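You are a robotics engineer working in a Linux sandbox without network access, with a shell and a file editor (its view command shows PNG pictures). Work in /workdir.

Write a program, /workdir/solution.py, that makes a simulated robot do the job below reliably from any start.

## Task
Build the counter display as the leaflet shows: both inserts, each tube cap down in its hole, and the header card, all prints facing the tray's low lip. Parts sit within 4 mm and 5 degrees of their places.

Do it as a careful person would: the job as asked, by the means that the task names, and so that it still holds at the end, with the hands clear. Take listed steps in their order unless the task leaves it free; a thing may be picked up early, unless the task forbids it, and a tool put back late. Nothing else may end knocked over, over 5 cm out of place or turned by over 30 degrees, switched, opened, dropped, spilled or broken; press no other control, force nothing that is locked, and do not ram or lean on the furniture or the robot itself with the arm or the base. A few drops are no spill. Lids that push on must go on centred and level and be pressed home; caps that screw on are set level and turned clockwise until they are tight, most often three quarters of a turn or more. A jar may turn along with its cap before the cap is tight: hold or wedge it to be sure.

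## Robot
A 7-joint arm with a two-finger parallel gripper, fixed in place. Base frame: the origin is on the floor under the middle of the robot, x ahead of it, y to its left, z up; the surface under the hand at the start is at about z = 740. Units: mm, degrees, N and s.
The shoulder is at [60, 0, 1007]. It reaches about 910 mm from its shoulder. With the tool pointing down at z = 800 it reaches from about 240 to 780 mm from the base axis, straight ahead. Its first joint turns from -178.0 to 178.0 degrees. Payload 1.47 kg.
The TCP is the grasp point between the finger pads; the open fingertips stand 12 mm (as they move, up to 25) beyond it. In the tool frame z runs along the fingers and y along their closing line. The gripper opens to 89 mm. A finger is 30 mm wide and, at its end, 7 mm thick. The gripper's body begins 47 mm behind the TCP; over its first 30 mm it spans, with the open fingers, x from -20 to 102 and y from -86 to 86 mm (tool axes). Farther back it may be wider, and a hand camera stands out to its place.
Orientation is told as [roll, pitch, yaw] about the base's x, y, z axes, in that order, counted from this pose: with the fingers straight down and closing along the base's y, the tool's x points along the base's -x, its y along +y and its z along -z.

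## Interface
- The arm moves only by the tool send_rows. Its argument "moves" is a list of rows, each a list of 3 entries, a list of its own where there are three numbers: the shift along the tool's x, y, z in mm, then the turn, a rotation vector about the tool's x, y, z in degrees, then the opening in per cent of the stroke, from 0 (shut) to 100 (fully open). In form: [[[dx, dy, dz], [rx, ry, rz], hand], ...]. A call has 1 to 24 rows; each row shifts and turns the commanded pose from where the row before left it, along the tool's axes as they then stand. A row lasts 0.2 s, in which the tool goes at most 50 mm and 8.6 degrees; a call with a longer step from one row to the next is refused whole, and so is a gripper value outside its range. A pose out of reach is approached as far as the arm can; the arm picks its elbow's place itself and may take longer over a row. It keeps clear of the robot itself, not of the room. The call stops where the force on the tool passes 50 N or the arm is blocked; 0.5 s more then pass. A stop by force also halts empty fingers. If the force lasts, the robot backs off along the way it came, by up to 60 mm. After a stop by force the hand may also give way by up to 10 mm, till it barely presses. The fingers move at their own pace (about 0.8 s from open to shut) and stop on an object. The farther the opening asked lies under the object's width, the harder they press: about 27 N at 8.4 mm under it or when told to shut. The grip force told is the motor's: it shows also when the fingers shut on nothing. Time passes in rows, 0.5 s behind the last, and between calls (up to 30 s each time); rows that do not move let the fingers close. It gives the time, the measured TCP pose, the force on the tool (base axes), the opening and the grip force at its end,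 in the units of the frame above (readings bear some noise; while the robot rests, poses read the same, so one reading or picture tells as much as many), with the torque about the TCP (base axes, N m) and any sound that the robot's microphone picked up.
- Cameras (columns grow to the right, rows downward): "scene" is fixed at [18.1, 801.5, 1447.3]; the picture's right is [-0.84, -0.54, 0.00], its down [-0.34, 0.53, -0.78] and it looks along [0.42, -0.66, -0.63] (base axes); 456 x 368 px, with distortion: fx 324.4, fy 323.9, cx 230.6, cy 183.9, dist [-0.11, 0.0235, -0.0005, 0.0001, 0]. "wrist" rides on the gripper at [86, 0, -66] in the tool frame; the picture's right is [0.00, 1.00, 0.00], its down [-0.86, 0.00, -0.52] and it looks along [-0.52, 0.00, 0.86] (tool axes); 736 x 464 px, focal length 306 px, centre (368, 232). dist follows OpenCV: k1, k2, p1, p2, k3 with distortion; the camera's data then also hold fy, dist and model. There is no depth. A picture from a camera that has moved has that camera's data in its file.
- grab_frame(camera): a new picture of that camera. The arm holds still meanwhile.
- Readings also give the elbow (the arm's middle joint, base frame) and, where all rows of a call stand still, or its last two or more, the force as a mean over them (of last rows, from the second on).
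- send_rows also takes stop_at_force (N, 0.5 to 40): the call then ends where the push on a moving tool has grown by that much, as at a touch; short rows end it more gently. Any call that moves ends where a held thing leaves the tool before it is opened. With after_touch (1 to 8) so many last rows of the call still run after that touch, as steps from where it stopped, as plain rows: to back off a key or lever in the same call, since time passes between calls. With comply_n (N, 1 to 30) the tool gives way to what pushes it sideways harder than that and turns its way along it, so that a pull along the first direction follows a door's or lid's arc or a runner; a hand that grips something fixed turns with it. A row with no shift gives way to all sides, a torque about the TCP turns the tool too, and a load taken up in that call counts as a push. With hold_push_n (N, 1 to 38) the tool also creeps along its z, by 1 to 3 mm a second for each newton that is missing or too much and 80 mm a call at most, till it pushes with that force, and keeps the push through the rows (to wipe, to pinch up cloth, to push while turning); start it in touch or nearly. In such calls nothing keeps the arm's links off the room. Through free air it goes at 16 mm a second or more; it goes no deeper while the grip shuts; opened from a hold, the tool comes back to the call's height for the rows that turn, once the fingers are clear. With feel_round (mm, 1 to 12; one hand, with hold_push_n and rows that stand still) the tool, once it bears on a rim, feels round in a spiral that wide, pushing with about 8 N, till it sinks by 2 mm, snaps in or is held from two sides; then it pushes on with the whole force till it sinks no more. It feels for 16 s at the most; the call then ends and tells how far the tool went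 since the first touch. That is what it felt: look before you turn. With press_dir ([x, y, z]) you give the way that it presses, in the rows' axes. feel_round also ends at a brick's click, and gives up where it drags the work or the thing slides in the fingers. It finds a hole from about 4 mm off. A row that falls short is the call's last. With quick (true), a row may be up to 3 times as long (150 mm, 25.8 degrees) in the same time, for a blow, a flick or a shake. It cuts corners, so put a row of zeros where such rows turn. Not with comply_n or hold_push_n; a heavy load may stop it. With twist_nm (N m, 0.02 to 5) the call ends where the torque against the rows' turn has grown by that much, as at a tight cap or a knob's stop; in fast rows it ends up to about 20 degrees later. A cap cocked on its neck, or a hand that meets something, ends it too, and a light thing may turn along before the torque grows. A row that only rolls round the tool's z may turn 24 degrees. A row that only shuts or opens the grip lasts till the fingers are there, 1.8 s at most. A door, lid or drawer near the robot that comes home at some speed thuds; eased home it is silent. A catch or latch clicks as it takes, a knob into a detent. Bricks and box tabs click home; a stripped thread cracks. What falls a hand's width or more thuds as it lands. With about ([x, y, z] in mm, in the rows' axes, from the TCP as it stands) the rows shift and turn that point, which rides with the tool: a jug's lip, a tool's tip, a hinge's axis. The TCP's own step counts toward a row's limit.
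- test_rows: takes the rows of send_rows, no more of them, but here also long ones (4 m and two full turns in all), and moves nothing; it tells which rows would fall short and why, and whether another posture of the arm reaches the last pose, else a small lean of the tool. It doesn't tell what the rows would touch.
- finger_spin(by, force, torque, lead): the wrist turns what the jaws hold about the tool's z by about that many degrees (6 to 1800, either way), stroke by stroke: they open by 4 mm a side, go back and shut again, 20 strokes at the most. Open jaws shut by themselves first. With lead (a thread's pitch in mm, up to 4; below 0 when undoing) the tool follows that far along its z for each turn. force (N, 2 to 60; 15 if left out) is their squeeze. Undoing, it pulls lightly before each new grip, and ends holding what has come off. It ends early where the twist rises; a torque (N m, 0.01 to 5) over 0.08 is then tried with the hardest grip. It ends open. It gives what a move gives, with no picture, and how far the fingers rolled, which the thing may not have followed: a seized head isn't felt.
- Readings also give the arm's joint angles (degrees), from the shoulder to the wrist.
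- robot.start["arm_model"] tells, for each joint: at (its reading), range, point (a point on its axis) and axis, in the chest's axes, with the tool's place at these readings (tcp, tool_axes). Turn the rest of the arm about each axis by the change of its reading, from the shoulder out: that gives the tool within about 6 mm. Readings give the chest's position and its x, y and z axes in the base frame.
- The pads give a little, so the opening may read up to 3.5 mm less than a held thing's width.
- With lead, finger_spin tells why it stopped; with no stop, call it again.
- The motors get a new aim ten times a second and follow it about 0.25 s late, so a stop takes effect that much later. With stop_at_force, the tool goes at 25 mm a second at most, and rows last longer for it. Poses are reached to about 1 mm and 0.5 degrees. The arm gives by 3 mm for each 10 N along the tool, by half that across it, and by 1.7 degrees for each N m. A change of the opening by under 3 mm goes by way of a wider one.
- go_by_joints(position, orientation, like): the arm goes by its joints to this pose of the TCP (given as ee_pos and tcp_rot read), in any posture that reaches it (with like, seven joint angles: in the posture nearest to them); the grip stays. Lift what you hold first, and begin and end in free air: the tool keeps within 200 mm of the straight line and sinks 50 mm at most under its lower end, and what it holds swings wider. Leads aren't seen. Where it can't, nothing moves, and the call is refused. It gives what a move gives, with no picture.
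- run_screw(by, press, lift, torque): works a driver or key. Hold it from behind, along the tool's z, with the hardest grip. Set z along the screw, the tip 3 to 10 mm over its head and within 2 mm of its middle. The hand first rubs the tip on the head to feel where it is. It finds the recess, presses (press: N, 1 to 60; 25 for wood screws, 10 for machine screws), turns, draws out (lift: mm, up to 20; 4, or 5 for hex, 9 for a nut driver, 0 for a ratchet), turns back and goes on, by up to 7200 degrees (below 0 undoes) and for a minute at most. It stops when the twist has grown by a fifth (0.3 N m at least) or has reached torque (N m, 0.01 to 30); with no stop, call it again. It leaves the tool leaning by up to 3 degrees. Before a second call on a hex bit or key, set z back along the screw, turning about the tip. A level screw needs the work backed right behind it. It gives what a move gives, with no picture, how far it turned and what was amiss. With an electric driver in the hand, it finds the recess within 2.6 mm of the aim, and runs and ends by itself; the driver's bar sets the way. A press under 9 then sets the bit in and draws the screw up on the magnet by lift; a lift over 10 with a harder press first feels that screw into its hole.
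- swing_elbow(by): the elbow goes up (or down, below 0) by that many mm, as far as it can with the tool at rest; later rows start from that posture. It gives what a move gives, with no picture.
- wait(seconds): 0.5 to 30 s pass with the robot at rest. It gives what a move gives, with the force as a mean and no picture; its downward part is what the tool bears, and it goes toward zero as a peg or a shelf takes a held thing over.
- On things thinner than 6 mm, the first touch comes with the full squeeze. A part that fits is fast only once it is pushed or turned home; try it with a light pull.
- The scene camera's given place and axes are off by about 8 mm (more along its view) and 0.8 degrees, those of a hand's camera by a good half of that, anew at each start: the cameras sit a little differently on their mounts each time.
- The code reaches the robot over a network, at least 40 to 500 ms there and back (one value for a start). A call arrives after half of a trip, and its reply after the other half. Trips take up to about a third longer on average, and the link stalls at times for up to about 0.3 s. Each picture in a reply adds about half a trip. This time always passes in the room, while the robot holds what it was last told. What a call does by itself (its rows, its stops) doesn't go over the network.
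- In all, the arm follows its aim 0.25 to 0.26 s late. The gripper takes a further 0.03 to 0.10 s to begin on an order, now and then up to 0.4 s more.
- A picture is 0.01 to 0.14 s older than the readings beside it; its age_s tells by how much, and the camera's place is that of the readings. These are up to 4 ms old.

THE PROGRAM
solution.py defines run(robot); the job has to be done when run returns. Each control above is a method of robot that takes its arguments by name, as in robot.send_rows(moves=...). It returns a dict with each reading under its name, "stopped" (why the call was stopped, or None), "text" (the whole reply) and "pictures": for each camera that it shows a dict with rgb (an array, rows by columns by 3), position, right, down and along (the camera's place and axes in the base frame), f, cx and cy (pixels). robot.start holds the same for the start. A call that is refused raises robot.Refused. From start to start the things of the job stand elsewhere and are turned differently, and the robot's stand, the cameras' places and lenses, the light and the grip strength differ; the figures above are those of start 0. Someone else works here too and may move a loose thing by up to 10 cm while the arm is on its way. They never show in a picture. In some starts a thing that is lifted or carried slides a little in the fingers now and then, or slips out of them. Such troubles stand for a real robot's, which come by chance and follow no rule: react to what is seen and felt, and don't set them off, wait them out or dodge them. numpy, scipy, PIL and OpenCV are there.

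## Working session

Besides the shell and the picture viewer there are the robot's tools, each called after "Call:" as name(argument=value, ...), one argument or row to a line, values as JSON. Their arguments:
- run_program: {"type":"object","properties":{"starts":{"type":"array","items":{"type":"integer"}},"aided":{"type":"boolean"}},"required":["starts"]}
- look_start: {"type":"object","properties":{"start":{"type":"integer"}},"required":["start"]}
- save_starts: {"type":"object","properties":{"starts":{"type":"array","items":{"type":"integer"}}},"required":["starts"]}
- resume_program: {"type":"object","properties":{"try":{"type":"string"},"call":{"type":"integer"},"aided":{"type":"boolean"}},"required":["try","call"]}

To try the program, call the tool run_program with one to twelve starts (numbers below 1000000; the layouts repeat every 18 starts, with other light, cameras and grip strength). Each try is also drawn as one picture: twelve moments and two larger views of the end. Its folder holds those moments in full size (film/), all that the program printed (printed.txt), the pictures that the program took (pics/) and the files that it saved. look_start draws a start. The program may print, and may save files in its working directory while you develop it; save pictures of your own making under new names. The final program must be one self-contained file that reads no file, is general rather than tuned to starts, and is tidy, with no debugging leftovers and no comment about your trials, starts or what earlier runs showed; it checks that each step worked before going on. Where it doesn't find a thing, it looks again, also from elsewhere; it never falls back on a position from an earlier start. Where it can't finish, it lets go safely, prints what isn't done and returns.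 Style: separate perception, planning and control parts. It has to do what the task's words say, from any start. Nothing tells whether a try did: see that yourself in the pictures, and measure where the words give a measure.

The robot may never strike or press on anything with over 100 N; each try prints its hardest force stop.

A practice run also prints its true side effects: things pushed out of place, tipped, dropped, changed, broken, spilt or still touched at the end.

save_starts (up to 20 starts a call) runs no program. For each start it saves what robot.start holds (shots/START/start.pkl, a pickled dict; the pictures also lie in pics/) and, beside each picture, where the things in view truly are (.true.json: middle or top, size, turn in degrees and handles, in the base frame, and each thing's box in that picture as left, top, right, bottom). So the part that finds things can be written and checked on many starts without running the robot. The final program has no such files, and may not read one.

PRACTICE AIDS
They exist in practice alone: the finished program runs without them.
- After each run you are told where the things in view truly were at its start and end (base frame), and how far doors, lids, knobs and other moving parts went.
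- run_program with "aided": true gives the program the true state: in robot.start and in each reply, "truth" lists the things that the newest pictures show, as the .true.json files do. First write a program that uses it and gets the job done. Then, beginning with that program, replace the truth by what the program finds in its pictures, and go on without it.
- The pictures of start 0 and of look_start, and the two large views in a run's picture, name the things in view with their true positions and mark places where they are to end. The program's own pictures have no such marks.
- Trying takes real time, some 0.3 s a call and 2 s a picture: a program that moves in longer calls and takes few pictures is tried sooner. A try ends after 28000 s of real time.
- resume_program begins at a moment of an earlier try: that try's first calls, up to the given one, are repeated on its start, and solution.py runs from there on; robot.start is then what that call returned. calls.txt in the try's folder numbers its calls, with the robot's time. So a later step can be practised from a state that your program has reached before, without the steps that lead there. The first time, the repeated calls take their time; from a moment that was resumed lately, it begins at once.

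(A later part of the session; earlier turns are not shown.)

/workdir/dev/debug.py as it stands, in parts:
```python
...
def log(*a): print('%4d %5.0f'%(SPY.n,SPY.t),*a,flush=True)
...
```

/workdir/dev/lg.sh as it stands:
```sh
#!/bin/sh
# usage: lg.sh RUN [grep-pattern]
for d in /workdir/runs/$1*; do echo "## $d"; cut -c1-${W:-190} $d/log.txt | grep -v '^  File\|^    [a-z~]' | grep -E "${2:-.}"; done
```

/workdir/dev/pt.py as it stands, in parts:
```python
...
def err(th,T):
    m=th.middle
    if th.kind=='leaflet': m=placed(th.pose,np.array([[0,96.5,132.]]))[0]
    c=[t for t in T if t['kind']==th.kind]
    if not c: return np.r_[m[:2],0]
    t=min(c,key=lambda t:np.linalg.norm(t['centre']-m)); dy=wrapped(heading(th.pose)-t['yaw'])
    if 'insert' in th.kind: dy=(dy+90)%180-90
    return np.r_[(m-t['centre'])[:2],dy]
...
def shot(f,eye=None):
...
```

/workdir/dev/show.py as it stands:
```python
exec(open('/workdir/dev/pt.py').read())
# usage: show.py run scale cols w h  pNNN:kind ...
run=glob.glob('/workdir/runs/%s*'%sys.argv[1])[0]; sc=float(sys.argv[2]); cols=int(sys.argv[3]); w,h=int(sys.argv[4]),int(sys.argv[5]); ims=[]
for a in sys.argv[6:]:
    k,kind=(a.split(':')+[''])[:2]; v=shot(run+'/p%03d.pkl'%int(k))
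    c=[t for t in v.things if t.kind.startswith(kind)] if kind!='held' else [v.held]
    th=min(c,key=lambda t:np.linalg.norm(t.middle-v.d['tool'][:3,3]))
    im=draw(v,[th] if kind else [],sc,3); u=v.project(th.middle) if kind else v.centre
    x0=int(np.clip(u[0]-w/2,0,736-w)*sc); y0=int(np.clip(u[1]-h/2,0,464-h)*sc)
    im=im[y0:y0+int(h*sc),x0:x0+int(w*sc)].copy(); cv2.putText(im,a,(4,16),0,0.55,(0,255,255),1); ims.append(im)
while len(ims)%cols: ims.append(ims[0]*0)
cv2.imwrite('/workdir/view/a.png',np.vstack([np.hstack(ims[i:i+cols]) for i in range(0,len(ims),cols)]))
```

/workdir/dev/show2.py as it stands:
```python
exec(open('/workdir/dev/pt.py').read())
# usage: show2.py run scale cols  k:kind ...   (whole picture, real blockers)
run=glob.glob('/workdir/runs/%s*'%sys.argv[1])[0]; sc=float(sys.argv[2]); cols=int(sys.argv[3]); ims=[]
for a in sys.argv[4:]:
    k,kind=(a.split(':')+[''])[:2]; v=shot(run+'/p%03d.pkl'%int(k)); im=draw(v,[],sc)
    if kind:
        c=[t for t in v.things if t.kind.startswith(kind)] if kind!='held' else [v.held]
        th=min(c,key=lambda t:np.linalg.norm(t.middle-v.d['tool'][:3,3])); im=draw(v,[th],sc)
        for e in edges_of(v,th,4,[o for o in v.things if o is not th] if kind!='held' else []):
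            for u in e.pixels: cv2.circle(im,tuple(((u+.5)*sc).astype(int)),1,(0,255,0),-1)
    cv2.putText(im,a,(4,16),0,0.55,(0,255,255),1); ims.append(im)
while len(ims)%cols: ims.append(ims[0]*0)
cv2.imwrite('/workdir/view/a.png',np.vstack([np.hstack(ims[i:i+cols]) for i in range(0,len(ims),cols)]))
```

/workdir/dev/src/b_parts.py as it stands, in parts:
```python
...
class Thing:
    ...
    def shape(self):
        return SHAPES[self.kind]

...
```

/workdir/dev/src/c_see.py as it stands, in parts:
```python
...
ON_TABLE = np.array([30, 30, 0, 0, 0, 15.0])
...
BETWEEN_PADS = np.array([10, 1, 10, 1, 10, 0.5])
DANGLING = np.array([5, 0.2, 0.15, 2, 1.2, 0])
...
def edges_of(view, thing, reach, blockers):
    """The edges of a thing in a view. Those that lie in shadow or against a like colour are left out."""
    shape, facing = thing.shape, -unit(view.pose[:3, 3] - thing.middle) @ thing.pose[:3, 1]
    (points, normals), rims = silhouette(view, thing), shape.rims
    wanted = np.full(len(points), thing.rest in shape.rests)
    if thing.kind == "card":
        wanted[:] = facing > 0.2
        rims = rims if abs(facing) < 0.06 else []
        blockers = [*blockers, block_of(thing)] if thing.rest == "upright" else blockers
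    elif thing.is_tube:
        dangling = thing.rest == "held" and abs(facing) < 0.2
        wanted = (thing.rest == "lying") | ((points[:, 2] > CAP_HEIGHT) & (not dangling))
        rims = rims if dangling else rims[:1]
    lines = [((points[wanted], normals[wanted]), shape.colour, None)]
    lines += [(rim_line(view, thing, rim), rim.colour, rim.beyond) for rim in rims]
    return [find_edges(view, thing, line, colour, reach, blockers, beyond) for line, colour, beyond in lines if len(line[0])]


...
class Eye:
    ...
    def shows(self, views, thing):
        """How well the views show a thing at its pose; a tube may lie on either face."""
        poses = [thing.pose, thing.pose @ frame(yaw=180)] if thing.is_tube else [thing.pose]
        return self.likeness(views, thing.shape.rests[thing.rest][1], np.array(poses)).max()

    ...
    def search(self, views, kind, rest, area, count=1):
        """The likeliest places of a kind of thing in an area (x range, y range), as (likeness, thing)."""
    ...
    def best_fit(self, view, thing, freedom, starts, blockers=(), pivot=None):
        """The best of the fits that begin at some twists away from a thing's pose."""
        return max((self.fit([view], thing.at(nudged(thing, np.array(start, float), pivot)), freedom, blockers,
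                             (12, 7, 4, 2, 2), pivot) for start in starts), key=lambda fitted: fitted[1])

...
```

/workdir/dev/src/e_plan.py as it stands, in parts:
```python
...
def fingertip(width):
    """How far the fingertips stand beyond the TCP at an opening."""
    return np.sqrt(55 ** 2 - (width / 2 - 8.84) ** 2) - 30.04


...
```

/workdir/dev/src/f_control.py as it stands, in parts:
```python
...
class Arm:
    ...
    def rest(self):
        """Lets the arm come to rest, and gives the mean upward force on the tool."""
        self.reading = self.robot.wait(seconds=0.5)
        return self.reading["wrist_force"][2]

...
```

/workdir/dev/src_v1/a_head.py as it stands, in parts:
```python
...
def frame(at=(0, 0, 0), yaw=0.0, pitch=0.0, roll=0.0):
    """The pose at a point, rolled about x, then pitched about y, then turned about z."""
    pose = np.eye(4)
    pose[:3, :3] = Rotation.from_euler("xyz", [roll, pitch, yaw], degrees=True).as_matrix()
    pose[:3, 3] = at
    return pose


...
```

Call:
run_program(
  starts=[16,1],
  aided=true,
)

```text
start 16: the program ran to its end; ended at 807 s after 528 calls; force stops 0; side effects: none; picture: runs/021_start16/film.png
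truly, at the start (base frame, mm): display tray middle [678.0, -25.0, 759.0], turned 3.0 degrees; tall display insert middle [671.0, 322.0, 767.0], turned -98.0 degrees; low display insert middle [573.0, 308.0, 756.0], turned -83.0 degrees; header card middle [684.0, -212.0, 848.0], turned -73.0 degrees; body cream travel tube middle [440.0, 425.0, 748.0], turned -66.0 degrees; body cream travel tube middle [432.0, -179.0, 748.0], turned -83.0 degrees; foot balm travel tube middle [432.0, 282.0, 748.0], turned -86.0 degrees; foot balm travel tube middle [547.0, -367.0, 748.0], turned -60.0 degrees; foot balm travel tube middle [473.0, -45.0, 748.0], turned -46.0 degrees; hand cream travel tube middle [460.0, 350.0, 748.0], turned -92.0 degrees; hand cream travel tube middle [562.0, -163.0, 748.0], turned -117.0 degrees; hand cream travel tube middle [563.0, 91.0, 748.0], turned -74.0 degrees; slotted block middle [687.0, -211.0, 757.0], turned -73.0 degrees
truly, at the end (base frame, mm): display tray middle [679.0, -25.0, 759.0], turned 3.0 degrees; tall display insert middle [678.0, 1.0, 771.0], turned -177.0 degrees; low display insert middle [681.0, -56.0, 760.0], turned -177.0 degrees; header card middle [684.0, -212.0, 848.0], turned -73.0 degrees; body cream travel tube middle [655.0, 0.0, 830.0], turned 3.0 degrees; body cream travel tube middle [607.0, -3.0, 830.0], turned 3.0 degrees; foot balm travel tube middle [432.0, 282.0, 748.0], turned -86.0 degrees; foot balm travel tube middle [547.0, -367.0, 748.0], turned -60.0 degrees; foot balm travel tube middle [702.0, 3.0, 830.0], turned 3.0 degrees; hand cream travel tube middle [460.0, 350.0, 748.0], turned -92.0 degrees; hand cream travel tube middle [562.0, -163.0, 748.0], turned -117.0 degrees; hand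 cream travel tube middle [563.0, 91.0, 748.0], turned -74.0 degrees
['Stopped: could not place the pink tube: the pink tube is not where it was. Not done: pink tube, pink tube, green tube, green tube, green tube, card.'] troubles 17 finds 14 misfits 1
calls 528 pics 84 sim 807 real 431 cpu 52

start 1: the program ran to its end; ended at 378 s after 241 calls; force stops 0; side effects: none; picture: runs/021_start1/film.png
truly, at the start (base frame, mm): display tray middle [490.0, 58.0, 759.0], turned -180.0 degrees; tall display insert middle [679.0, 194.0, 767.0], turned -177.0 degrees; low display insert middle [650.0, 477.0, 756.0], turned -45.0 degrees; header card middle [776.0, -182.0, 848.0], turned -109.0 degrees; body cream travel tube middle [445.0, 466.0, 748.0], turned -97.0 degrees; body cream travel tube middle [534.0, -137.0, 748.0], turned -81.0 degrees; foot balm travel tube middle [463.0, 342.0, 748.0], turned -87.0 degrees; foot balm travel tube middle [563.0, -285.0, 748.0], turned -90.0 degrees; foot balm travel tube middle [521.0, -57.0, 748.0], turned -85.0 degrees; hand cream travel tube middle [587.0, 295.0, 748.0], turned -128.0 degrees; hand cream travel tube middle [443.0, -231.0, 748.0], turned -119.0 degrees; hand cream travel tube middle [456.0, 261.0, 748.0], turned -63.0 degrees
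truly, at the end (base frame, mm): display tray middle [490.0, 58.0, 759.0], turned -180.0 degrees; tall display insert middle [490.0, 33.0, 771.0], turned -180.0 degrees; low display insert middle [600.0, 215.0, 756.0], turned -25.0 degrees; header card middle [776.0, -182.0, 848.0], turned -109.0 degrees; body cream travel tube middle [445.0, 466.0, 748.0], turned -97.0 degrees; body cream travel tube middle [534.0, -137.0, 748.0], turned -81.0 degrees; foot balm travel tube middle [463.0, 342.0, 748.0], turned -87.0 degrees; foot balm travel tube middle [563.0, -285.0, 748.0], turned -90.0 degrees; foot balm travel tube middle [665.0, -62.0, 748.0], turned 155.0 degrees; hand cream travel tube middle [587.0, 295.0, 748.0], turned -128.0 degrees; hand cream travel tube middle [443.0, -231.0, 748.0], turned -119.0 degrees; hand cream travel tube middle [456.0, 261.0, 748.0], turned -63.0 degrees; display leaflet middle [914.0, 239.0, 873.0], turned -84.0 degrees
['Stopped: could not place the low insert: the way of the low insert has changed. Not done: low insert, pink tube, pink tube, cream tube, cream tube, green tube, green tube, green tube, pink tube, card.'] troubles 14 finds 1 misfits 0
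calls 241 pics 39 sim 378 real 258 cpu 40
```

```bash
cd /workdir && W=170 dev/lg.sh 021_start16 | head -130
```

```text
## /workdir/runs/021_start16
  22    28 calibrated [2.32, -0.95, -9.09, -0.22, 0.21, 0.21] 0.72 table 740.0
  27    53    stop: stopped in row 7: the force on the [705.7, 132.5, 764.2] [0.1, -0.1, 0.6] [-0.02, -0.02, 0.0] w 40.1
  45    80 calibrated [2.32, 0.74, -9.89, -0.07, 0.19, 0.22] 0.77 table 740.4
  45    80 === FILL 0 tall insert [ 0.  25.3  4. ]
  45    80 take tall insert upright [671.4 322.4 767.4] -> built [677.   -0.7 771.4] cost 0/0/13
  51    95   refit p011 tall insert True 0.89 moved [-0.3 -0.1 -0. ] err [0.1 0.2 0.4 0.2] tilt 0
  58   103   hold p012 True 0.75 [-0.9  0.4 -0.5  0.2  0.4  0.1] err [-0.6 -0.8 -0.1  0.4] tilt 0 w 55.0
  58   103   took w 55.0
  62   109   hold p013 True 0.74 [ 0.2 -0.3 -5.8 -0.3 -0.2 -0. ] err [-0.   0.3  0.5 -0.1] tilt 0 w 55.0
  62   109   refit p013 tray True 0.80 moved [-0.2  0.5 -0.1] err [ 0.1 -0.5  0.4 -0. ] tilt 0
  68   117   dips True [-0.3 -0.  -4.7] n 6 [0.5, -0.7, 0.2] [0.01, 0.01, -0.03]
  71   122    stop: stopped in row 4: the force on the [677.9, -0.4, 813.1] [-0.1, 0.0, 0.1] [0.01, 0.0, -0.01] w 55.0
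  71   122   bottoms True -0.3
  71   122   enter True at [ 0.5  0.1 -0.3] [-0.1, 0.0, 0.1] [0.01, 0.0, -0.01]
  75   125   refit p014 tall insert True 0.85 moved [ 0.8  0.1 -0.1] err [-0.4 -0.1  0.4 -0.1] tilt 0
  75   125   refit p014 tray True 0.64 moved [-0.6 -0.3  0.1] err [ 0.3 -0.6  0.4  0. ] tilt 0
  75   125   confirm True err [-0.4 -0.1  0.4 -0.1] tilt 0
  75   125 === FILL 1 low insert [  0.  -31.2   4. ]
  75   125 take low insert upright [573.6 308.3 756.4] -> built [680.  -56.8 760.4] cost 8/0/12
  80   133   refit p015 low insert True 0.89 moved [-0.3  0.1  0. ] err [0.3 0.4 0.4 0.5] tilt 0
  87   141   TROUBLE the low insert has left the fingers
  89   143    stop: stopped in row 1: the held thing left the tool; the commanded pose is now the measured one [571.0, 328.1, 830.1] [0.5, -0.2, 0.7] [0.03, 0.01, -0.03] 
  89   143 FIND low insert [571.3 328.3 756.4]
  93   148   found True upright [573.2 308.9 756.4] err [ 0.2 -0.1  0.4  0.4] tilt 0
  93   148 take low insert upright [573.2 308.9 756.4] -> built [680.  -56.8 760.4] cost 8/0/12
  98   155   refit p018 low insert True 0.90 moved [-0.1 -0.5 -0.1] err [ 0.2 -0.6  0.4  0.3] tilt 0
 105   163   hold p019 True 0.82 [ 0.8 -0.1 -0.5  0.1 -0.5  0.1] err [-0.2 -0.8 -0.3  0.2] tilt 0 w 55.3
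 105   163   took w 55.3
 109   170   hold p020 True 0.72 [-2.1 -0.1 -4.4 -0.3  3.3 -0.1] err [-0.8  0.   0.1 -0.2] tilt 3 w 54.8
 109   170   refit p020 tall insert False 0.65 moved [0. 0. 0.] err [-0.4 -0.1  0.4 -0.1] tilt 0
 109   170   refit p020 tray True 0.65 moved [-0.2  0.3 -0.1] err [ 0.1 -0.4  0.4 -0. ] tilt 0
 109   170   refit p020 tall insert False 0.65 moved [0. 0. 0.] err [-0.6  0.2  0.4 -0.2] tilt 0
 120   186   enter True at [-1.2  4.4 23.6] [-0.2, -0.1, 0.2] [-0.01, -0.01, 0.0]
 126   196    stop: stopped in row 17: the force on th [680.1, -56.5, 801.2] [-1.0, 0.4, -0.2] [0.02, -0.01, 0.01] w 19.4
 126   196   bottoms True -0.1
 129   198   refit p021 low insert True 0.87 moved [ 1.8  0.1 -0.4] err [ 0.5 -0.4  0.4 -0.5] tilt 0
 129   198   refit p021 tray True 0.64 moved [-1.4  0.3  0.5] err [-0.3  0.   0.4  0. ] tilt 0
 129   198   confirm True err [ 0.5 -0.4  0.4 -0.5] tilt 0
 129   198 === FILL 2 cream tube [-70.5   0.   36. ]
 129   198 take cream tube lying [ 432.4 -179.   748.4] -> upright [ 505.7 -242.5  790.4] cost 2/0/64
 134   208   refit p022 cream tube True 0.75 moved [1.4 0.1 0.1] err [1.8 0.1 0.4 0. ] tilt 98
 139   216   took w 30.5
 143   223   hold p023 True 0.83 [-0.1  0.5 -2.  -0.2 -0.  -0.1] err [-0.4 -0.8 -0.7  0. ] tilt 1 w 30.5
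 146   229    stop: stopped in row 7: the force on the [497.6, -263.8, 788.2] [0.3, -0.6, -0.6] [0.01, 0.03, 0.01] w 30.5
 148   231 take cream tube upright [ 505.7 -242.5  790.4] -> built [607.7  -2.9 830.4] cost 0/0/9
 153   241   refit p024 cream tube True 0.81 moved [0.9 1.7 4.1] err [-0.4  1.2  0.4  4.1] tilt 0
 158   247   took w 6.1
 162   253   hold p025 True 0.83 [ 0.5 -0.6  0.  -0.4  0.6  0. ] err [ 0.6 -0.2  0.5  0.2] tilt 1 w 6.1
 162   253   refit p025 tall insert True 0.97 moved [-0.2  0.2 -0.1] err [-0.1  0.2  0.4  0. ] tilt 0
 162   253   refit p025 tray True 0.66 moved [ 0.7 -0.8  0. ] err [ 0.1 -0.5  0.4 -0.1] tilt 0
 170   262   dips True [ 0.1 -0.2 -4.4] n 8 [0.9, -0.1, 0.0] [0.03, -0.01, 0.0]
 171   264    stop: stopped in row 8: the force on the [605.4, -2.7, 888.7] [0.0, -0.2, 0.2] [-0.01, 0.02, -0.02] w 6.1
 171   264   bottoms True -0.3
 171   264   enter True at [-0.4 -0.  -0.3] [0.0, -0.2, 0.2] [-0.01, 0.02, -0.02]
 175   268   refit p026 tall insert True 0.99 moved [0.3 0.3 0.1] err [0.2 0.6 0.4 0.1] tilt 0
 175   268   refit p026 tray True 0.85 moved [ 0.1 -0.  -0. ] err [ 0.5 -0.2  0.4  0. ] tilt 0
 175   268   confirm True err [0.8 0.7 0.4 0.1] tilt 0
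 175   268 === FILL 3 cream tube [-23.5   0.   36. ]
 175   268 take cream tube lying [440.1 425.7 748.4] -> upright [580.7 257.5 790.4] cost 2/0/94
 180   275   refit p027 cream tube True 0.77 moved [0.4 0.3 0. ] err [ 0.5  1.   0.4 -0.3] tilt 98
 185   283   took w 30.4
 190   293   hold p028 True 0.85 [ 0.1 -0.2 -1.4 -0.2 -0.3  0.2] err [-0.9  0.2 -0.9  0. ] tilt 0 w 30.4
 193   298    stop: stopped in row 7: the force on the [568.1, 240.1, 787.5] [0.0, -0.7, 1.3] [0.01, -0.01, 0.0] w 30.4
 195   300 take cream tube upright [580.7 257.5 790.4] -> built [654.7   0.3 830.4] cost 0/0/9
 201   311   refit p029 cream tube True 0.73 moved [1.6 1.8 3. ] err [0.3 1.3 0.4 2.7] tilt 0
 206   317   took w 6.2
 210   322   hold p030 True 0.90 [ 0.5 -0.5  0.  -0.3  0.6  0. ] err [ 0.9 -0.5  0.9 -0. ] tilt 1 w 6.2
 210   322   refit p030 tall insert True 0.97 moved [46.6  2.2 -0.1] err [46.8  2.7  0.4  0. ] tilt 0
 210   322   refit p030 tray True 0.57 moved [ 0.  -0.   0.1] err [47.1  1.9  0.4 -0. ] tilt 0
 210   322   TROUBLE the way of the cream tube has changed
 216   331   hold p031 True 0.83 [-0.1 -0.  -0.  -0.   0.4  0. ] err [0.6 0.1 0.6 0.1] tilt 1 w 6.2
 216   331   refit p031 tall insert True 0.99 moved [-46.5  -2.2   0.1] err [0.2 0.5 0.4 0.1] tilt 0
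 216   331   refit p031 tray True 0.69 moved [-0.7 -0.2  0.1] err [-0.  -0.5  0.4  0.2] tilt 0
 216   331   TROUBLE the way of the cream tube has changed
 222   339   hold p032 True 0.83 [-0.   0.  -0.   0.   0.2  0. ] err [0.7 0.7 0.4 0.1] tilt 1 w 6.2
 222   339   refit p032 tall insert True 0.98 moved [-0.3  0.1 -0. ] err [-0.   0.6  0.4  0.1] tilt 0
 222   339   refit p032 tray True 0.70 moved [ 0.2  0.2 -0.1] err [-0.1 -0.3  0.4  0.1] tilt 0
 228   346   dips True [ 0.4 -0.1 -4.4] n 6 [0.3, -0.2, -0.6] [-0.04, -0.01, -0.04]
 229   348    stop: stopped in row 7: the force on the [651.7, 0.1, 889.4] [-0.2, -0.6, 0.4] [-0.01, 0.02, -0.01] w 6.2
 229   348   bottoms True 0.5
 229   348   enter True at [-0.2 -0.1  0.5] [-0.2, -0.6, 0.4] [-0.01, 0.02, -0.01]
 233   352   refit p033 tall insert True 0.92 moved [-0.2 -0.1  0. ] err [-0.2  0.5  0.4  0.1] tilt 0
 233   352   refit p033 tray True 0.69 moved [ 0.7  0.1 -0. ] err [ 0.4 -0.3  0.4  0.1] tilt 0
 233   352   confirm True err [-0.7  0.2  0.4  0.1] tilt 0
 233   352 === FILL 4 pink tube [23.5  0.  36. ]
 233   352 take pink tube lying [473.1 -45.  748.4] -> lying [455.7 -67.5 748.4] cost 0/0/82
 238   370   refit p034 pink tube True 0.55 moved [-0.2  0.1 -0.1] err [-0.1  0.   0.4 -0.1] tilt 98
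 243   378   took w 30.1
 247   381   hold p035 True 0.67 [-0.1 -0.  -0.1 -0.5 -0.  -0.1] err [-0.6  0.2  1.1 -0.1] tilt 98 w 30.1
 250   387    stop: stopped in row 7: the force on the [447.1, -76.2, 766.7] [-0.6, 0.1, 1.2] [0.02, 0.01, 0.01] w 30.1
 252   389 take pink tube lying [455.7 -67.5 748.4] -> upright [480.7 -42.5 790.4] cost 2/0/65
 257   395   refit p036 pink tube True 0.78 moved [1.4 1.2 0. ] err [0.1 0.7 0.4 0.1] tilt 98
 262   402   took w 30.3
 266   410   hold p037 True 0.78 [ 0.   0.2 -1.8 -0.4 -0.2 -0. ] err [-0.   0.4 -0.4 -0.2] tilt 0 w 30.3
 269   415    stop: stopped in row 7: the force on the [474.8, -64.5, 787.6] [0.6, 0.2, 0.9] [0.0, -0.03, -0.01] w 30.3
 271   418 take pink tube upright [480.7 -42.5 790.4] -> built [701.2   2.8 830.4] cost 0/0/19
 277   427   refit p038 pink tube True 0.76 moved [-1.8  2.4  4.2] err [-2.1  1.8  0.4  4.2] tilt 0
 282   434   took w 5.8
 286   442   hold p039 True 0.87 [4.7 0.  0.  0.  0.8 0. ] err [ 2.7  0.3  5.2 -0.1] tilt 0 w 4.7
 286   442   refit p039 tall insert True 0.92 moved [ 0.6  0.1 -0. ] err [0.3 0.6 0.4 0.1] tilt 0
 286   442   refit p039 tray True 0.56 moved [-1.2 -0.3  0.1] err [-0.3 -0.5  0.4  0.2] tilt 0
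 292   448   dips True [ 0.2  0.4 -4.6] n 6 [-0.1, -0.5, -0.6] [-0.02, 0.02, 0.0]
 293   450    stop: stopped in row 6: the force on the [696.9, 2.0, 894.0] [0.5, -0.6, 0.2] [0.0, 0.0, 0.0] w 4.7
 293   450   bottoms False 5.1
 293   450   enter False at [1.3 0.6 5.1] [0.5, -0.6, 0.2] [0.0, 0.0, 0.0]
 297   453   hold p040 True 0.87 [-2.   0.  -0.1  0.   0.3  0. ] err [ 0.6 -0.5  0.1 -0.1] tilt 0 w 4.7
 297   453   refit p040 tall insert True 0.94 moved [-0.8 -0.3  0. ] err [0.6 0.3 0.4 0.1] tilt 0
 297   453   refit p040 tray True 0.57 moved [0.5 0.  0. ] err [-0.5 -0.7  0.4  0.2] tilt 0
 313   470   dips True [ 0.2 -0.4 -4.6] n 16 [0.0, -0.1, 0.0] [0.03, 0.03, -0.03]
 314   473    stop: stopped in row 8: the force on the [696.3, 2.3, 893.8] [-0.2, -0.4, 0.5] [-0.04, 0.05, 0.01] w 4.7
 314   473   bottoms True -0.2
 314   473   enter True at [ 0.1  0.  -0.2] [-0.2, -0.4, 0.5] [-0.04, 0.05, 0.01]
 318   476   refit p041 tall insert True 0.94 moved [-0.   0.2 -0. ] err [-0.4  0.6  0.4  0.1] tilt 0
 318   476   refit p041 tray True 0.66 moved [ 0.5  0.  -0. ] err [-0.1 -0.4  0.4  0.2] tilt 0
 318   476   confirm True err [-1.  -0.2  0.4  0.1] tilt 0
 318   476 === FILL 5 pink tube [70.5  0.  36. ]
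 318   476 take pink tube lying [431.5 282.2 748.4] -> upright [480.7 207.5 790.4] cost 2/0/90
 323   484   refit p042 pink tube False 0.48 moved [0. 0. 0.] err [-0.5  0.2  0.4 -0.3] tilt 98
 323   484   TROUBLE the pink tube is not where it was
 325   488 FIND pink tube [431.5 282.2 748.4]
 329   493   found True upright [460.7 289.6 790.4] err [ 28.7   7.6  42.4 -54.3] tilt 98
 329   493 take pink tube upright [460.7 289.6 790.4] -> upright [480.7 232.5 790.4] cost 80/0/47
 334   499   refit p044 pink tube False 0.10 moved [0. 0. 0.] err [ 28.7   7.6  42.4 -54.3] tilt 98
 334   499   TROUBLE the pink tube is not where it was
 336   503 FIND pink tube [460.7 289.6 790.4]
 377   562   found True lying [431.1 282.6 748.4] err [-0.9  0.6  0.4 -0.1] tilt 98
 377   562 take pink tube lying [431.1 282.6 748.4] -> upright [480.7 207.5 790.4] cost 2/0/90
 382   570   refit p055 pink tube False 0.36 moved [0. 0. 0.] err [-0.9  0.6  0.4 -0.1] tilt 98
 382   570   TROUBLE the pink tube is not where it was
```

```bash
cd /workdir && W=170 dev/lg.sh 021_start1/ | head -60; W=170 cut -c1-170 runs/021_start1/log.txt | head -60
```

```text
## /workdir/runs/021_start1/calls.txt
## /workdir/runs/021_start1/film
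## /workdir/runs/021_start1/film.png
## /workdir/runs/021_start1/log.txt
## /workdir/runs/021_start1/p000.pkl
## /workdir/runs/021_start1/p001.pkl
## /workdir/runs/021_start1/p002.pkl
## /workdir/runs/021_start1/p003.pkl
## /workdir/runs/021_start1/p004.pkl
## /workdir/runs/021_start1/p005.pkl
## /workdir/runs/021_start1/p006.pkl
## /workdir/runs/021_start1/p007.pkl
## /workdir/runs/021_start1/p008.pkl
## /workdir/runs/021_start1/p009.pkl
## /workdir/runs/021_start1/p010.pkl
## /workdir/runs/021_start1/p011.pkl
## /workdir/runs/021_start1/p012.pkl
## /workdir/runs/021_start1/p013.pkl
## /workdir/runs/021_start1/p014.pkl
## /workdir/runs/021_start1/p015.pkl
## /workdir/runs/021_start1/p016.pkl
## /workdir/runs/021_start1/p017.pkl
## /workdir/runs/021_start1/p018.pkl
## /workdir/runs/021_start1/p019.pkl
## /workdir/runs/021_start1/p020.pkl
## /workdir/runs/021_start1/p021.pkl
## /workdir/runs/021_start1/p022.pkl
## /workdir/runs/021_start1/p023.pkl
## /workdir/runs/021_start1/p024.pkl
## /workdir/runs/021_start1/p025.pkl
## /workdir/runs/021_start1/p026.pkl
## /workdir/runs/021_start1/p027.pkl
## /workdir/runs/021_start1/p028.pkl
## /workdir/runs/021_start1/p029.pkl
## /workdir/runs/021_start1/p030.pkl
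## /workdir/runs/021_start1/p031.pkl
## /workdir/runs/021_start1/p032.pkl
## /workdir/runs/021_start1/p033.pkl
## /workdir/runs/021_start1/p034.pkl
## /workdir/runs/021_start1/p035.pkl
## /workdir/runs/021_start1/p036.pkl
## /workdir/runs/021_start1/p037.pkl
## /workdir/runs/021_start1/p038.pkl
## /workdir/runs/021_start1/pics
## /workdir/runs/021_start1/printed.txt
## /workdir/runs/021_start1/solution.py
## /workdir/runs/021_start1/state0.pk
## /workdir/runs/021_start1/state1.pk
  22    30 calibrated [0.34, -1.4, 1.47, 0.01, 0.04, 0.53] 0.76 table 740.0
  27    55    stop: stopped in row 7: the force on the [665.7, -61.1, 764.4] [-0.7, -0.5, -0.1] [0.03, -0.01, -0.01] w 40.1
  45    82 calibrated [0.68, -0.13, 0.6, 0.15, 0.05, 0.57] 0.81 table 740.6
  45    82 take pink tube lying [521.1 -57.1 748.6] -> lying [665.2 -61.  748.6] cost 0/0/97
  50   100   refit p011 pink tube True 0.64 moved [ 0.1 -0.1  0.1] err [ 0.2 -0.2  0.6 -0.3] tilt 98
  55   108   took w 29.9
  59   114   hold p012 True 0.82 [ 0.1 -0.6 -0.6 -0.9  0.  -0. ] err [-0.1  0.4  0.7 -0.4] tilt 98 w 29.9
  62   120    stop: stopped in row 7: the force on the [670.8, -50.2, 766.4] [0.0, 0.5, -0.2] [-0.04, 0.01, 0.01] w 29.9
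  64   122 === FILL 0 tall insert [ 0.  25.3  4. ]
  64   122 take tall insert upright [679.1 193.4 767.6] -> built [489.7  33.  771.6] cost 0/0/18
  69   131   refit p013 tall insert True 0.84 moved [-0.1  0.1 -0. ] err [-0.1 -0.5  0.6  0.4] tilt 0
  76   140   hold p014 True 0.85 [ 0.   0.3 -1.5  0.4 -0.1 -0. ] err [ 0.2 -0.4 -0.2  0.5] tilt 0 w 54.8
  76   140   took w 54.8
  80   145   hold p015 True 0.82 [-0.1 -0.1 -0.  -0.1  0.   0. ] err [-0.7  0.2  0.2  0.4] tilt 0 w 54.8
  80   145   refit p015 tray True 0.91 moved [-0.1 -0.2  0.1] err [-0.6  0.1  0.6  0.5] tilt 0
  96   162   dips True [ 0.6  0.3 -4.8] n 16 [-0.2, -0.8, -0.4] [-0.01, 0.0, -0.03]
  99   167    stop: stopped in row 4: the force on the [490.2, 32.5, 807.9] [0.2, 0.2, 0.4] [-0.03, 0.06, 0.0] w 54.8
  99   167   bottoms True -0.9
  99   167   enter True at [ 0.4  0.5 -0.9] [0.2, 0.2, 0.4] [-0.03, 0.06, 0.0]
 103   170   refit p016 tall insert True 0.82 moved [-45.5  -0.7  -0.1] err [-45.9  -0.9   0.6   0.4] tilt 0
 103   170   refit p016 tray False 0.46 moved [0. 0. 0.] err [-46.1  -0.6   0.6   0.4] tilt 0
 103   170   confirm True err [-45.9  -0.9   0.6   0.4] tilt 0
 103   170 === FILL 1 low insert [  0.  -31.2   4. ]
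 103   170 take low insert upright [650.  477.  756.6] -> upright [615.2 389.  756.6] cost 72/0/93
 108   179   refit p017 low insert True 0.89 moved [-0.3  0.2 -0. ] err [-0.3  0.2  0.6  0.1] tilt 0
 115   188   hold p018 False 0.58 [0. 0. 0. 0. 0. 0.] err [ 1.3  1.3  1.9 -0.1] tilt 0 w 57.4
 115   188   took w 57.4
 119   194   hold p019 False 0.57 [0. 0. 0. 0. 0. 0.] err [1.2 0.7 0.9 0.3] tilt 12 w 57.4
 122   201    stop: stopped in row 4: the force on the [615.6, 389.1, 785.1] [-0.6, -0.3, 0.2] [-0.04, -0.04, 0.0] w 57.4
 124   203 take low insert upright [615.2 389.  756.6] -> built [443.7  88.6 760.6] cost 0/0/26
 129   208   refit p020 low insert True 0.90 moved [-1.  -1.3 -0.1] err [0.2 0.7 0.6 0.1] tilt 0
 136   217   hold p021 True 0.81 [ 0.1 -0.  -0.9  0.2  0.1 -0.2] err [ 0.1 -0.2  0.1  0. ] tilt 0 w 54.7
 136   217   took w 54.7
 140   222   hold p022 True 0.82 [-0.4 -0.  -3.8 -0.2  0.1  0.1] err [-0.6  0.3 -0.2  0.4] tilt 0 w 54.7
 140   222   refit p022 tall insert True 0.85 moved [46.7  0.7 -0.1] err [ 0.8 -0.1  0.6  0.3] tilt 0
 140   222   refit p022 tray False 0.00 moved [0. 0. 0.] err [0.6 0.2 0.6 0.3] tilt 0
 140   222   TROUBLE the way of the low insert has changed
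 146   231   hold p023 True 0.81 [ 0.1  0.1 -0.2  0.1 -0.3  0. ] err [-0.7 -0.2  0.2  0.4] tilt 0 w 54.7
 146   231   refit p023 tall insert True 0.82 moved [46.8  0.2  0. ] err [47.6  0.1  0.6  0.3] tilt 0
 146   231   refit p023 tray False 0.00 moved [0. 0. 0.] err [47.4  0.4  0.6  0.3] tilt 0
 146   231   TROUBLE the way of the low insert has changed
 152   239   hold p024 True 0.79 [ 0.   0.  -0.   0.  -0.1 -0. ] err [-0.6  0.2 -0.7  0.4] tilt 0 w 54.7
 152   239   refit p024 tall insert False 0.64 moved [0. 0. 0.] err [47.6  0.1  0.6  0.3] tilt 0
 152   239   refit p024 tray False 0.00 moved [0. 0. 0.] err [47.4  0.4  0.6  0.3] tilt 0
 152   239   TROUBLE the display is not where it was
 158   249   hold p025 True 0.86 [-0.2 -0.1  0.2 -0.   0.4  0. ] err [0.2 0.7 0.1 0.3] tilt 0 w 54.7
 161   254    stop: stopped in row 7: the force on the [615.0, 388.1, 790.2] [-0.2, 0.3, 0.1] [-0.02, -0.03, 0.01] w 54.7
 163   256 FIND tray [537.4  58.4 759.6]
 167   262   refit p026 tall insert True 1.00 moved [-47.3  -0.6   0. ] err [ 0.3 -0.6  0.6  0.3] tilt 0
 167   262   refit p026 tray True 0.69 moved [0.4 0.5 0.1] err [0.5 0.2 0.6 0.4] tilt 0
 167   262   found True upright [490.5  58.2 759.6] err [0.5 0.2 0.6 0.4] tilt 0
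 167   262 take low insert upright [614.2 387.7 756.6] -> built [490.3  89.4 760.6] cost 0/0/23
 172   274   refit p027 low insert True 0.89 moved [0.4 0.3 0.2] err [-0.4 -0.   0.6  0.3] tilt 0
 179   282   hold p028 True 0.82 [-0.4 -0.2 -1.5 -0.2  0.2  0.1] err [ 0.2 -0.4 -0.5  0.3] tilt 0 w 54.7
 179   282   took w 54.7
 183   288   hold p029 True 0.82 [-0.1  0.1 -0.1  0.2 -0.1  0.1] err [-0.  -0.  -0.8 -0.5] tilt 0 w 54.7
 183   288   refit p029 tall insert True 0.85 moved [47.5  0.7 -0.1] err [47.8  0.1  0.6  0.2] tilt 0
 183   288   refit p029 tray False 0.00 moved [0. 0. 0.] err [48.   0.9  0.6  0.3] tilt 0
 183   288   TROUBLE the way of the low insert has changed
 189   296   hold p030 True 0.76 [ 0.1  0.  -0.1  0.  -0.3 -0. ] err [ 0.2  0.3 -0.1 -0.5] tilt 0 w 54.7cut: /workdir/runs/021_start1/calls.txt/log.txt: Not a directory
cut: /workdir/runs/021_start1/film/log.txt: No such file or directory
cut: /workdir/runs/021_start1/film.png/log.txt: Not a directory
cut: /workdir/runs/021_start1/log.txt/log.txt: Not a directory
cut: /workdir/runs/021_start1/p000.pkl/log.txt: Not a directory
cut: /workdir/runs/021_start1/p001.pkl/log.txt: Not a directory
cut: /workdir/runs/021_start1/p002.pkl/log.txt: Not a directory
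cut: /workdir/runs/021_start1/p003.pkl/log.txt: Not a directory
cut: /workdir/runs/021_start1/p004.pkl/log.txt: Not a directory
cut: /workdir/runs/021_start1/p005.pkl/log.txt: Not a directory
cut: /workdir/runs/021_start1/p006.pkl/log.txt: Not a directory
cut: /workdir/runs/021_start1/p007.pkl/log.txt: Not a directory
cut: /workdir/runs/021_start1/p008.pkl/log.txt: Not a directory
cut: /workdir/runs/021_start1/p009.pkl/log.txt: Not a directory
cut: /workdir/runs/021_start1/p010.pkl/log.txt: Not a directory
cut: /workdir/runs/021_start1/p011.pkl/log.txt: Not a directory
cut: /workdir/runs/021_start1/p012.pkl/log.txt: Not a directory
cut: /workdir/runs/021_start1/p013.pkl/log.txt: Not a directory
cut: /workdir/runs/021_start1/p014.pkl/log.txt: Not a directory
cut: /workdir/runs/021_start1/p015.pkl/log.txt: Not a directory
cut: /workdir/runs/021_start1/p016.pkl/log.txt: Not a directory
cut: /workdir/runs/021_start1/p017.pkl/log.txt: Not a directory
cut: /workdir/runs/021_start1/p018.pkl/log.txt: Not a directory
cut: /workdir/runs/021_start1/p019.pkl/log.txt: Not a directory
cut: /workdir/runs/021_start1/p020.pkl/log.txt: Not a directory
cut: /workdir/runs/021_start1/p021.pkl/log.txt: Not a directory
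cut: /workdir/runs/021_start1/p022.pkl/log.txt: Not a directory
cut: /workdir/runs/021_start1/p023.pkl/log.txt: Not a directory
cut: /workdir/runs/021_start1/p024.pkl/log.txt: Not a directory
cut: /workdir/runs/021_start1/p025.pkl/log.txt: Not a directory
cut: /workdir/runs/021_start1/p026.pkl/log.txt: Not a directory
cut: /workdir/runs/021_start1/p027.pkl/log.txt: Not a directory
cut: /workdir/runs/021_start1/p028.pkl/log.txt: Not a directory
cut: /workdir/runs/021_start1/p029.pkl/log.txt: Not a directory
cut: /workdir/runs/021_start1/p030.pkl/log.txt: Not a directory
cut: /workdir/runs/021_start1/p031.pkl/log.txt: Not a directory
cut: /workdir/runs/021_start1/p032.pkl/log.txt: Not a directory
cut: /workdir/runs/021_start1/p033.pkl/log.txt: Not a directory
cut: /workdir/runs/021_start1/p034.pkl/log.txt: Not a directory
cut: /workdir/runs/021_start1/p035.pkl/log.txt: Not a directory
cut: /workdir/runs/021_start1/p036.pkl/log.txt: Not a directory
cut: /workdir/runs/021_start1/p037.pkl/log.txt: Not a directory
cut: /workdir/runs/021_start1/p038.pkl/log.txt: Not a directory
cut: /workdir/runs/021_start1/pics/log.txt: No such file or directory
cut: /workdir/runs/021_start1/printed.txt/log.txt: Not a directory
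cut: /workdir/runs/021_start1/solution.py/log.txt: Not a directory
cut: /workdir/runs/021_start1/state0.pk/log.txt: Not a directory
cut: /workdir/runs/021_start1/state1.pk/log.txt: Not a directory
```

```bash
cd /workdir && cat > dev/lg.sh <<'EOF'
#!/bin/sh
# usage: lg.sh RUN [grep-pattern]
if [ -d /workdir/runs/$1 ]; then L=/workdir/runs/$1; else L=$(ls -d /workdir/runs/$1*); fi
for d in $L; do echo "## $d"; cut -c1-${W:-150} $d/log.txt | grep -v '^  File\|^    [a-z~]' | grep -E "${2:-.}"; done
EOF
sed -i "s#run=glob.glob('/workdir/runs/%s\*'%sys.argv\[1\])\[0\]#run=sorted(glob.glob('/workdir/runs/%s*'%sys.argv[1]))[0]#" dev/show.py dev/show2.py; python3 dev/show.py 021_start16 3 3 170 230 42:pink 55:pink 34:pink; sed -n 84,90p runs/021_start16/calls.txt | cut -c1-200
```

```text
84 138.2 s send_rows
85 139.4 s send_rows
86 140.6 s wait
87 140.7 s grab_frame
88 142.1 s wait
89 142.9 s send_rows
90 146.0 s send_rows
```

View /workdir/view/a.png

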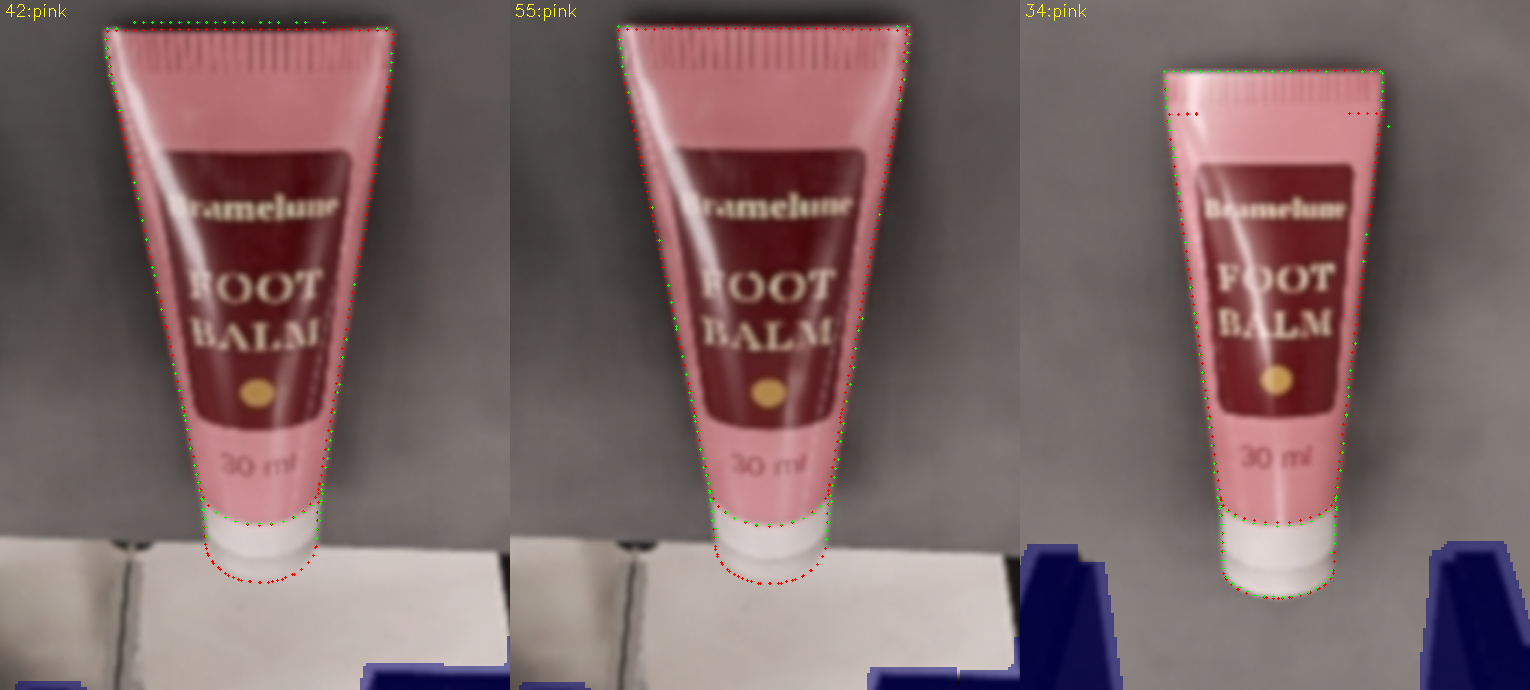

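```bash
cd /workdir && cat > dev/t11.py <<'EOF'
exec(open('/workdir/dev/pt.py').read())
import re
# replay refit/hold of tubes logged in runs, with the current perception
for run in sorted(sum([glob.glob('/workdir/runs/%s*'%a) for a in sys.argv[1:]],[])):
    out={'l':[],'u':[],'h':[],'d':[]}
    for l in open(run+'/log.txt'):
        m=re.search(r'(refit|hold) p(\d+) (\w+ tube)?',l)
        if not m or (m[1]=='refit' and not m[3]): continue
        v=shot(run+'/p%s.pkl'%m[2])
        if m[1]=='refit':
            t=min([x for x in v.things if x.kind==m[3]],key=lambda t:np.linalg.norm(t.middle-v.d['tool'][:3,3]))
            f,s=v.eye.best_fit(v,t,ON_TABLE,[np.zeros(6)],[o for o in v.things if o is not t]); key=t.rest[0]; sh='/%d'%(100*v.eye.shows([v],f))
        else:
            t=v.held
            if t is None or not t.is_tube: continue
            sw=v.d['sideways']; key='h' if sw else 'd'; sh=''
            f,s=v.eye.best_fit(v,t,BETWEEN_PADS if sw else DANGLING,[np.zeros(6)],pivot=v.d['tool']@frame((0,0,fingertip(30 if sw else 5)-5)))
        e=err(f,v.truth) if v.truth else np.zeros(3)
        out[key].append('%d%s(%.1f)'%(100*s,sh,np.hypot(*e[:2])))
    print(run[-11:]); [print('  ',k,*o) for k,o in out.items() if o]
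EOF
python3 dev/t11.py 018 021 | cut -c1-330; python3 - <<'EOF'
p='/workdir/dev/src/c_see.py'; s=open(p).read()
s=s.replace("lines = [((points[wanted], normals[wanted]), shape.colour, None)]","lines = [((points[wanted], normals[wanted]), shape.colour, \"darker\" if thing.is_tube else None)]")
open(p,'w').write(s)
EOF
python3 dev/t11.py 018 021 | cut -c1-330
```

```text
/018_start0
   l 87/66(0.8) 87/82(0.8) 91/95(0.6) 79/95(0.9) 88/91(1.2) 80/86(0.3) 84/87(0.5) 83/60(0.5)
   u 75/95(0.5) 71/95(1.4) 83/95(0.6) 73/95(0.9) 78/95(0.5) 65/95(1.0) 77/95(3.1) 86/95(0.2)
   h 81(0.2) 96(0.6) 94(0.4) 83(0.2) 88(0.9) 97(0.5) 97(0.5) 92(0.9)
   d 80(0.3) 80(0.1) 80(0.9) 80(0.3) 83(0.6) 86(0.5) 86(0.3) 86(1.0)
/021_start1
   l 63/92(0.3)
   h 82(0.4)
021_start16
   l 75/72(1.8) 77/94(1.1) 55/93(0.1) 78/83(0.7) 48/82(0.4) 36/89(0.7) 46/87(0.3) 41/85(0.3)
   u 80/95(1.2) 73/95(1.4) 75/95(2.8) 9/54(26.9) 9/55(26.5) 9/28(2.2) 10/30(16.9) 11/47(26.4) 9/56(26.8) 16/27(36.1) 15/60(6.0) 9/25(37.2) 16/36(38.9)
   h 82(0.9) 85(0.9) 65(0.6) 79(0.4)
   d 83(0.6) 90(1.0) 83(0.6) 83(1.0) 86(2.7) 86(0.8)
/018_start0
   l 91/66(0.8) 94/82(0.8) 93/95(0.6) 91/95(0.1) 90/86(0.6) 91/86(0.5) 85/86(0.4) 73/60(0.5)
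   u 76/95(0.5) 73/95(1.4) 78/95(0.3) 72/95(1.2) 80/95(0.6) 65/95(1.0) 76/95(3.0) 86/95(0.2)
   h 85(0.2) 96(0.6) 94(0.4) 91(0.2) 88(0.8) 97(0.5) 97(0.5) 92(0.9)
   d 80(0.3) 80(0.1) 80(0.9) 80(0.3) 83(0.6) 86(0.5) 86(0.3) 86(1.0)
/021_start1
   l 80/92(0.3)
   h 84(0.4)
021_start16
   l 89/69(0.2) 91/93(0.8) 87/93(0.1) 90/85(0.7) 86/85(0.7) 88/89(0.7) 84/88(0.9) 88/85(0.7)
   u 82/95(1.2) 77/95(1.3) 72/95(1.7) 13/56(26.7) 14/53(26.4) 12/25(5.7) 4/38(16.9) 20/53(26.8) 13/56(26.7) 20/27(36.3) 14/66(6.7) 21/26(37.4) 25/29(37.3)
   h 90(1.0) 86(1.0) 84(0.7) 92(0.4)
   d 83(0.6) 90(1.0) 83(0.6) 83(1.0) 86(2.7) 86(0.8)
```

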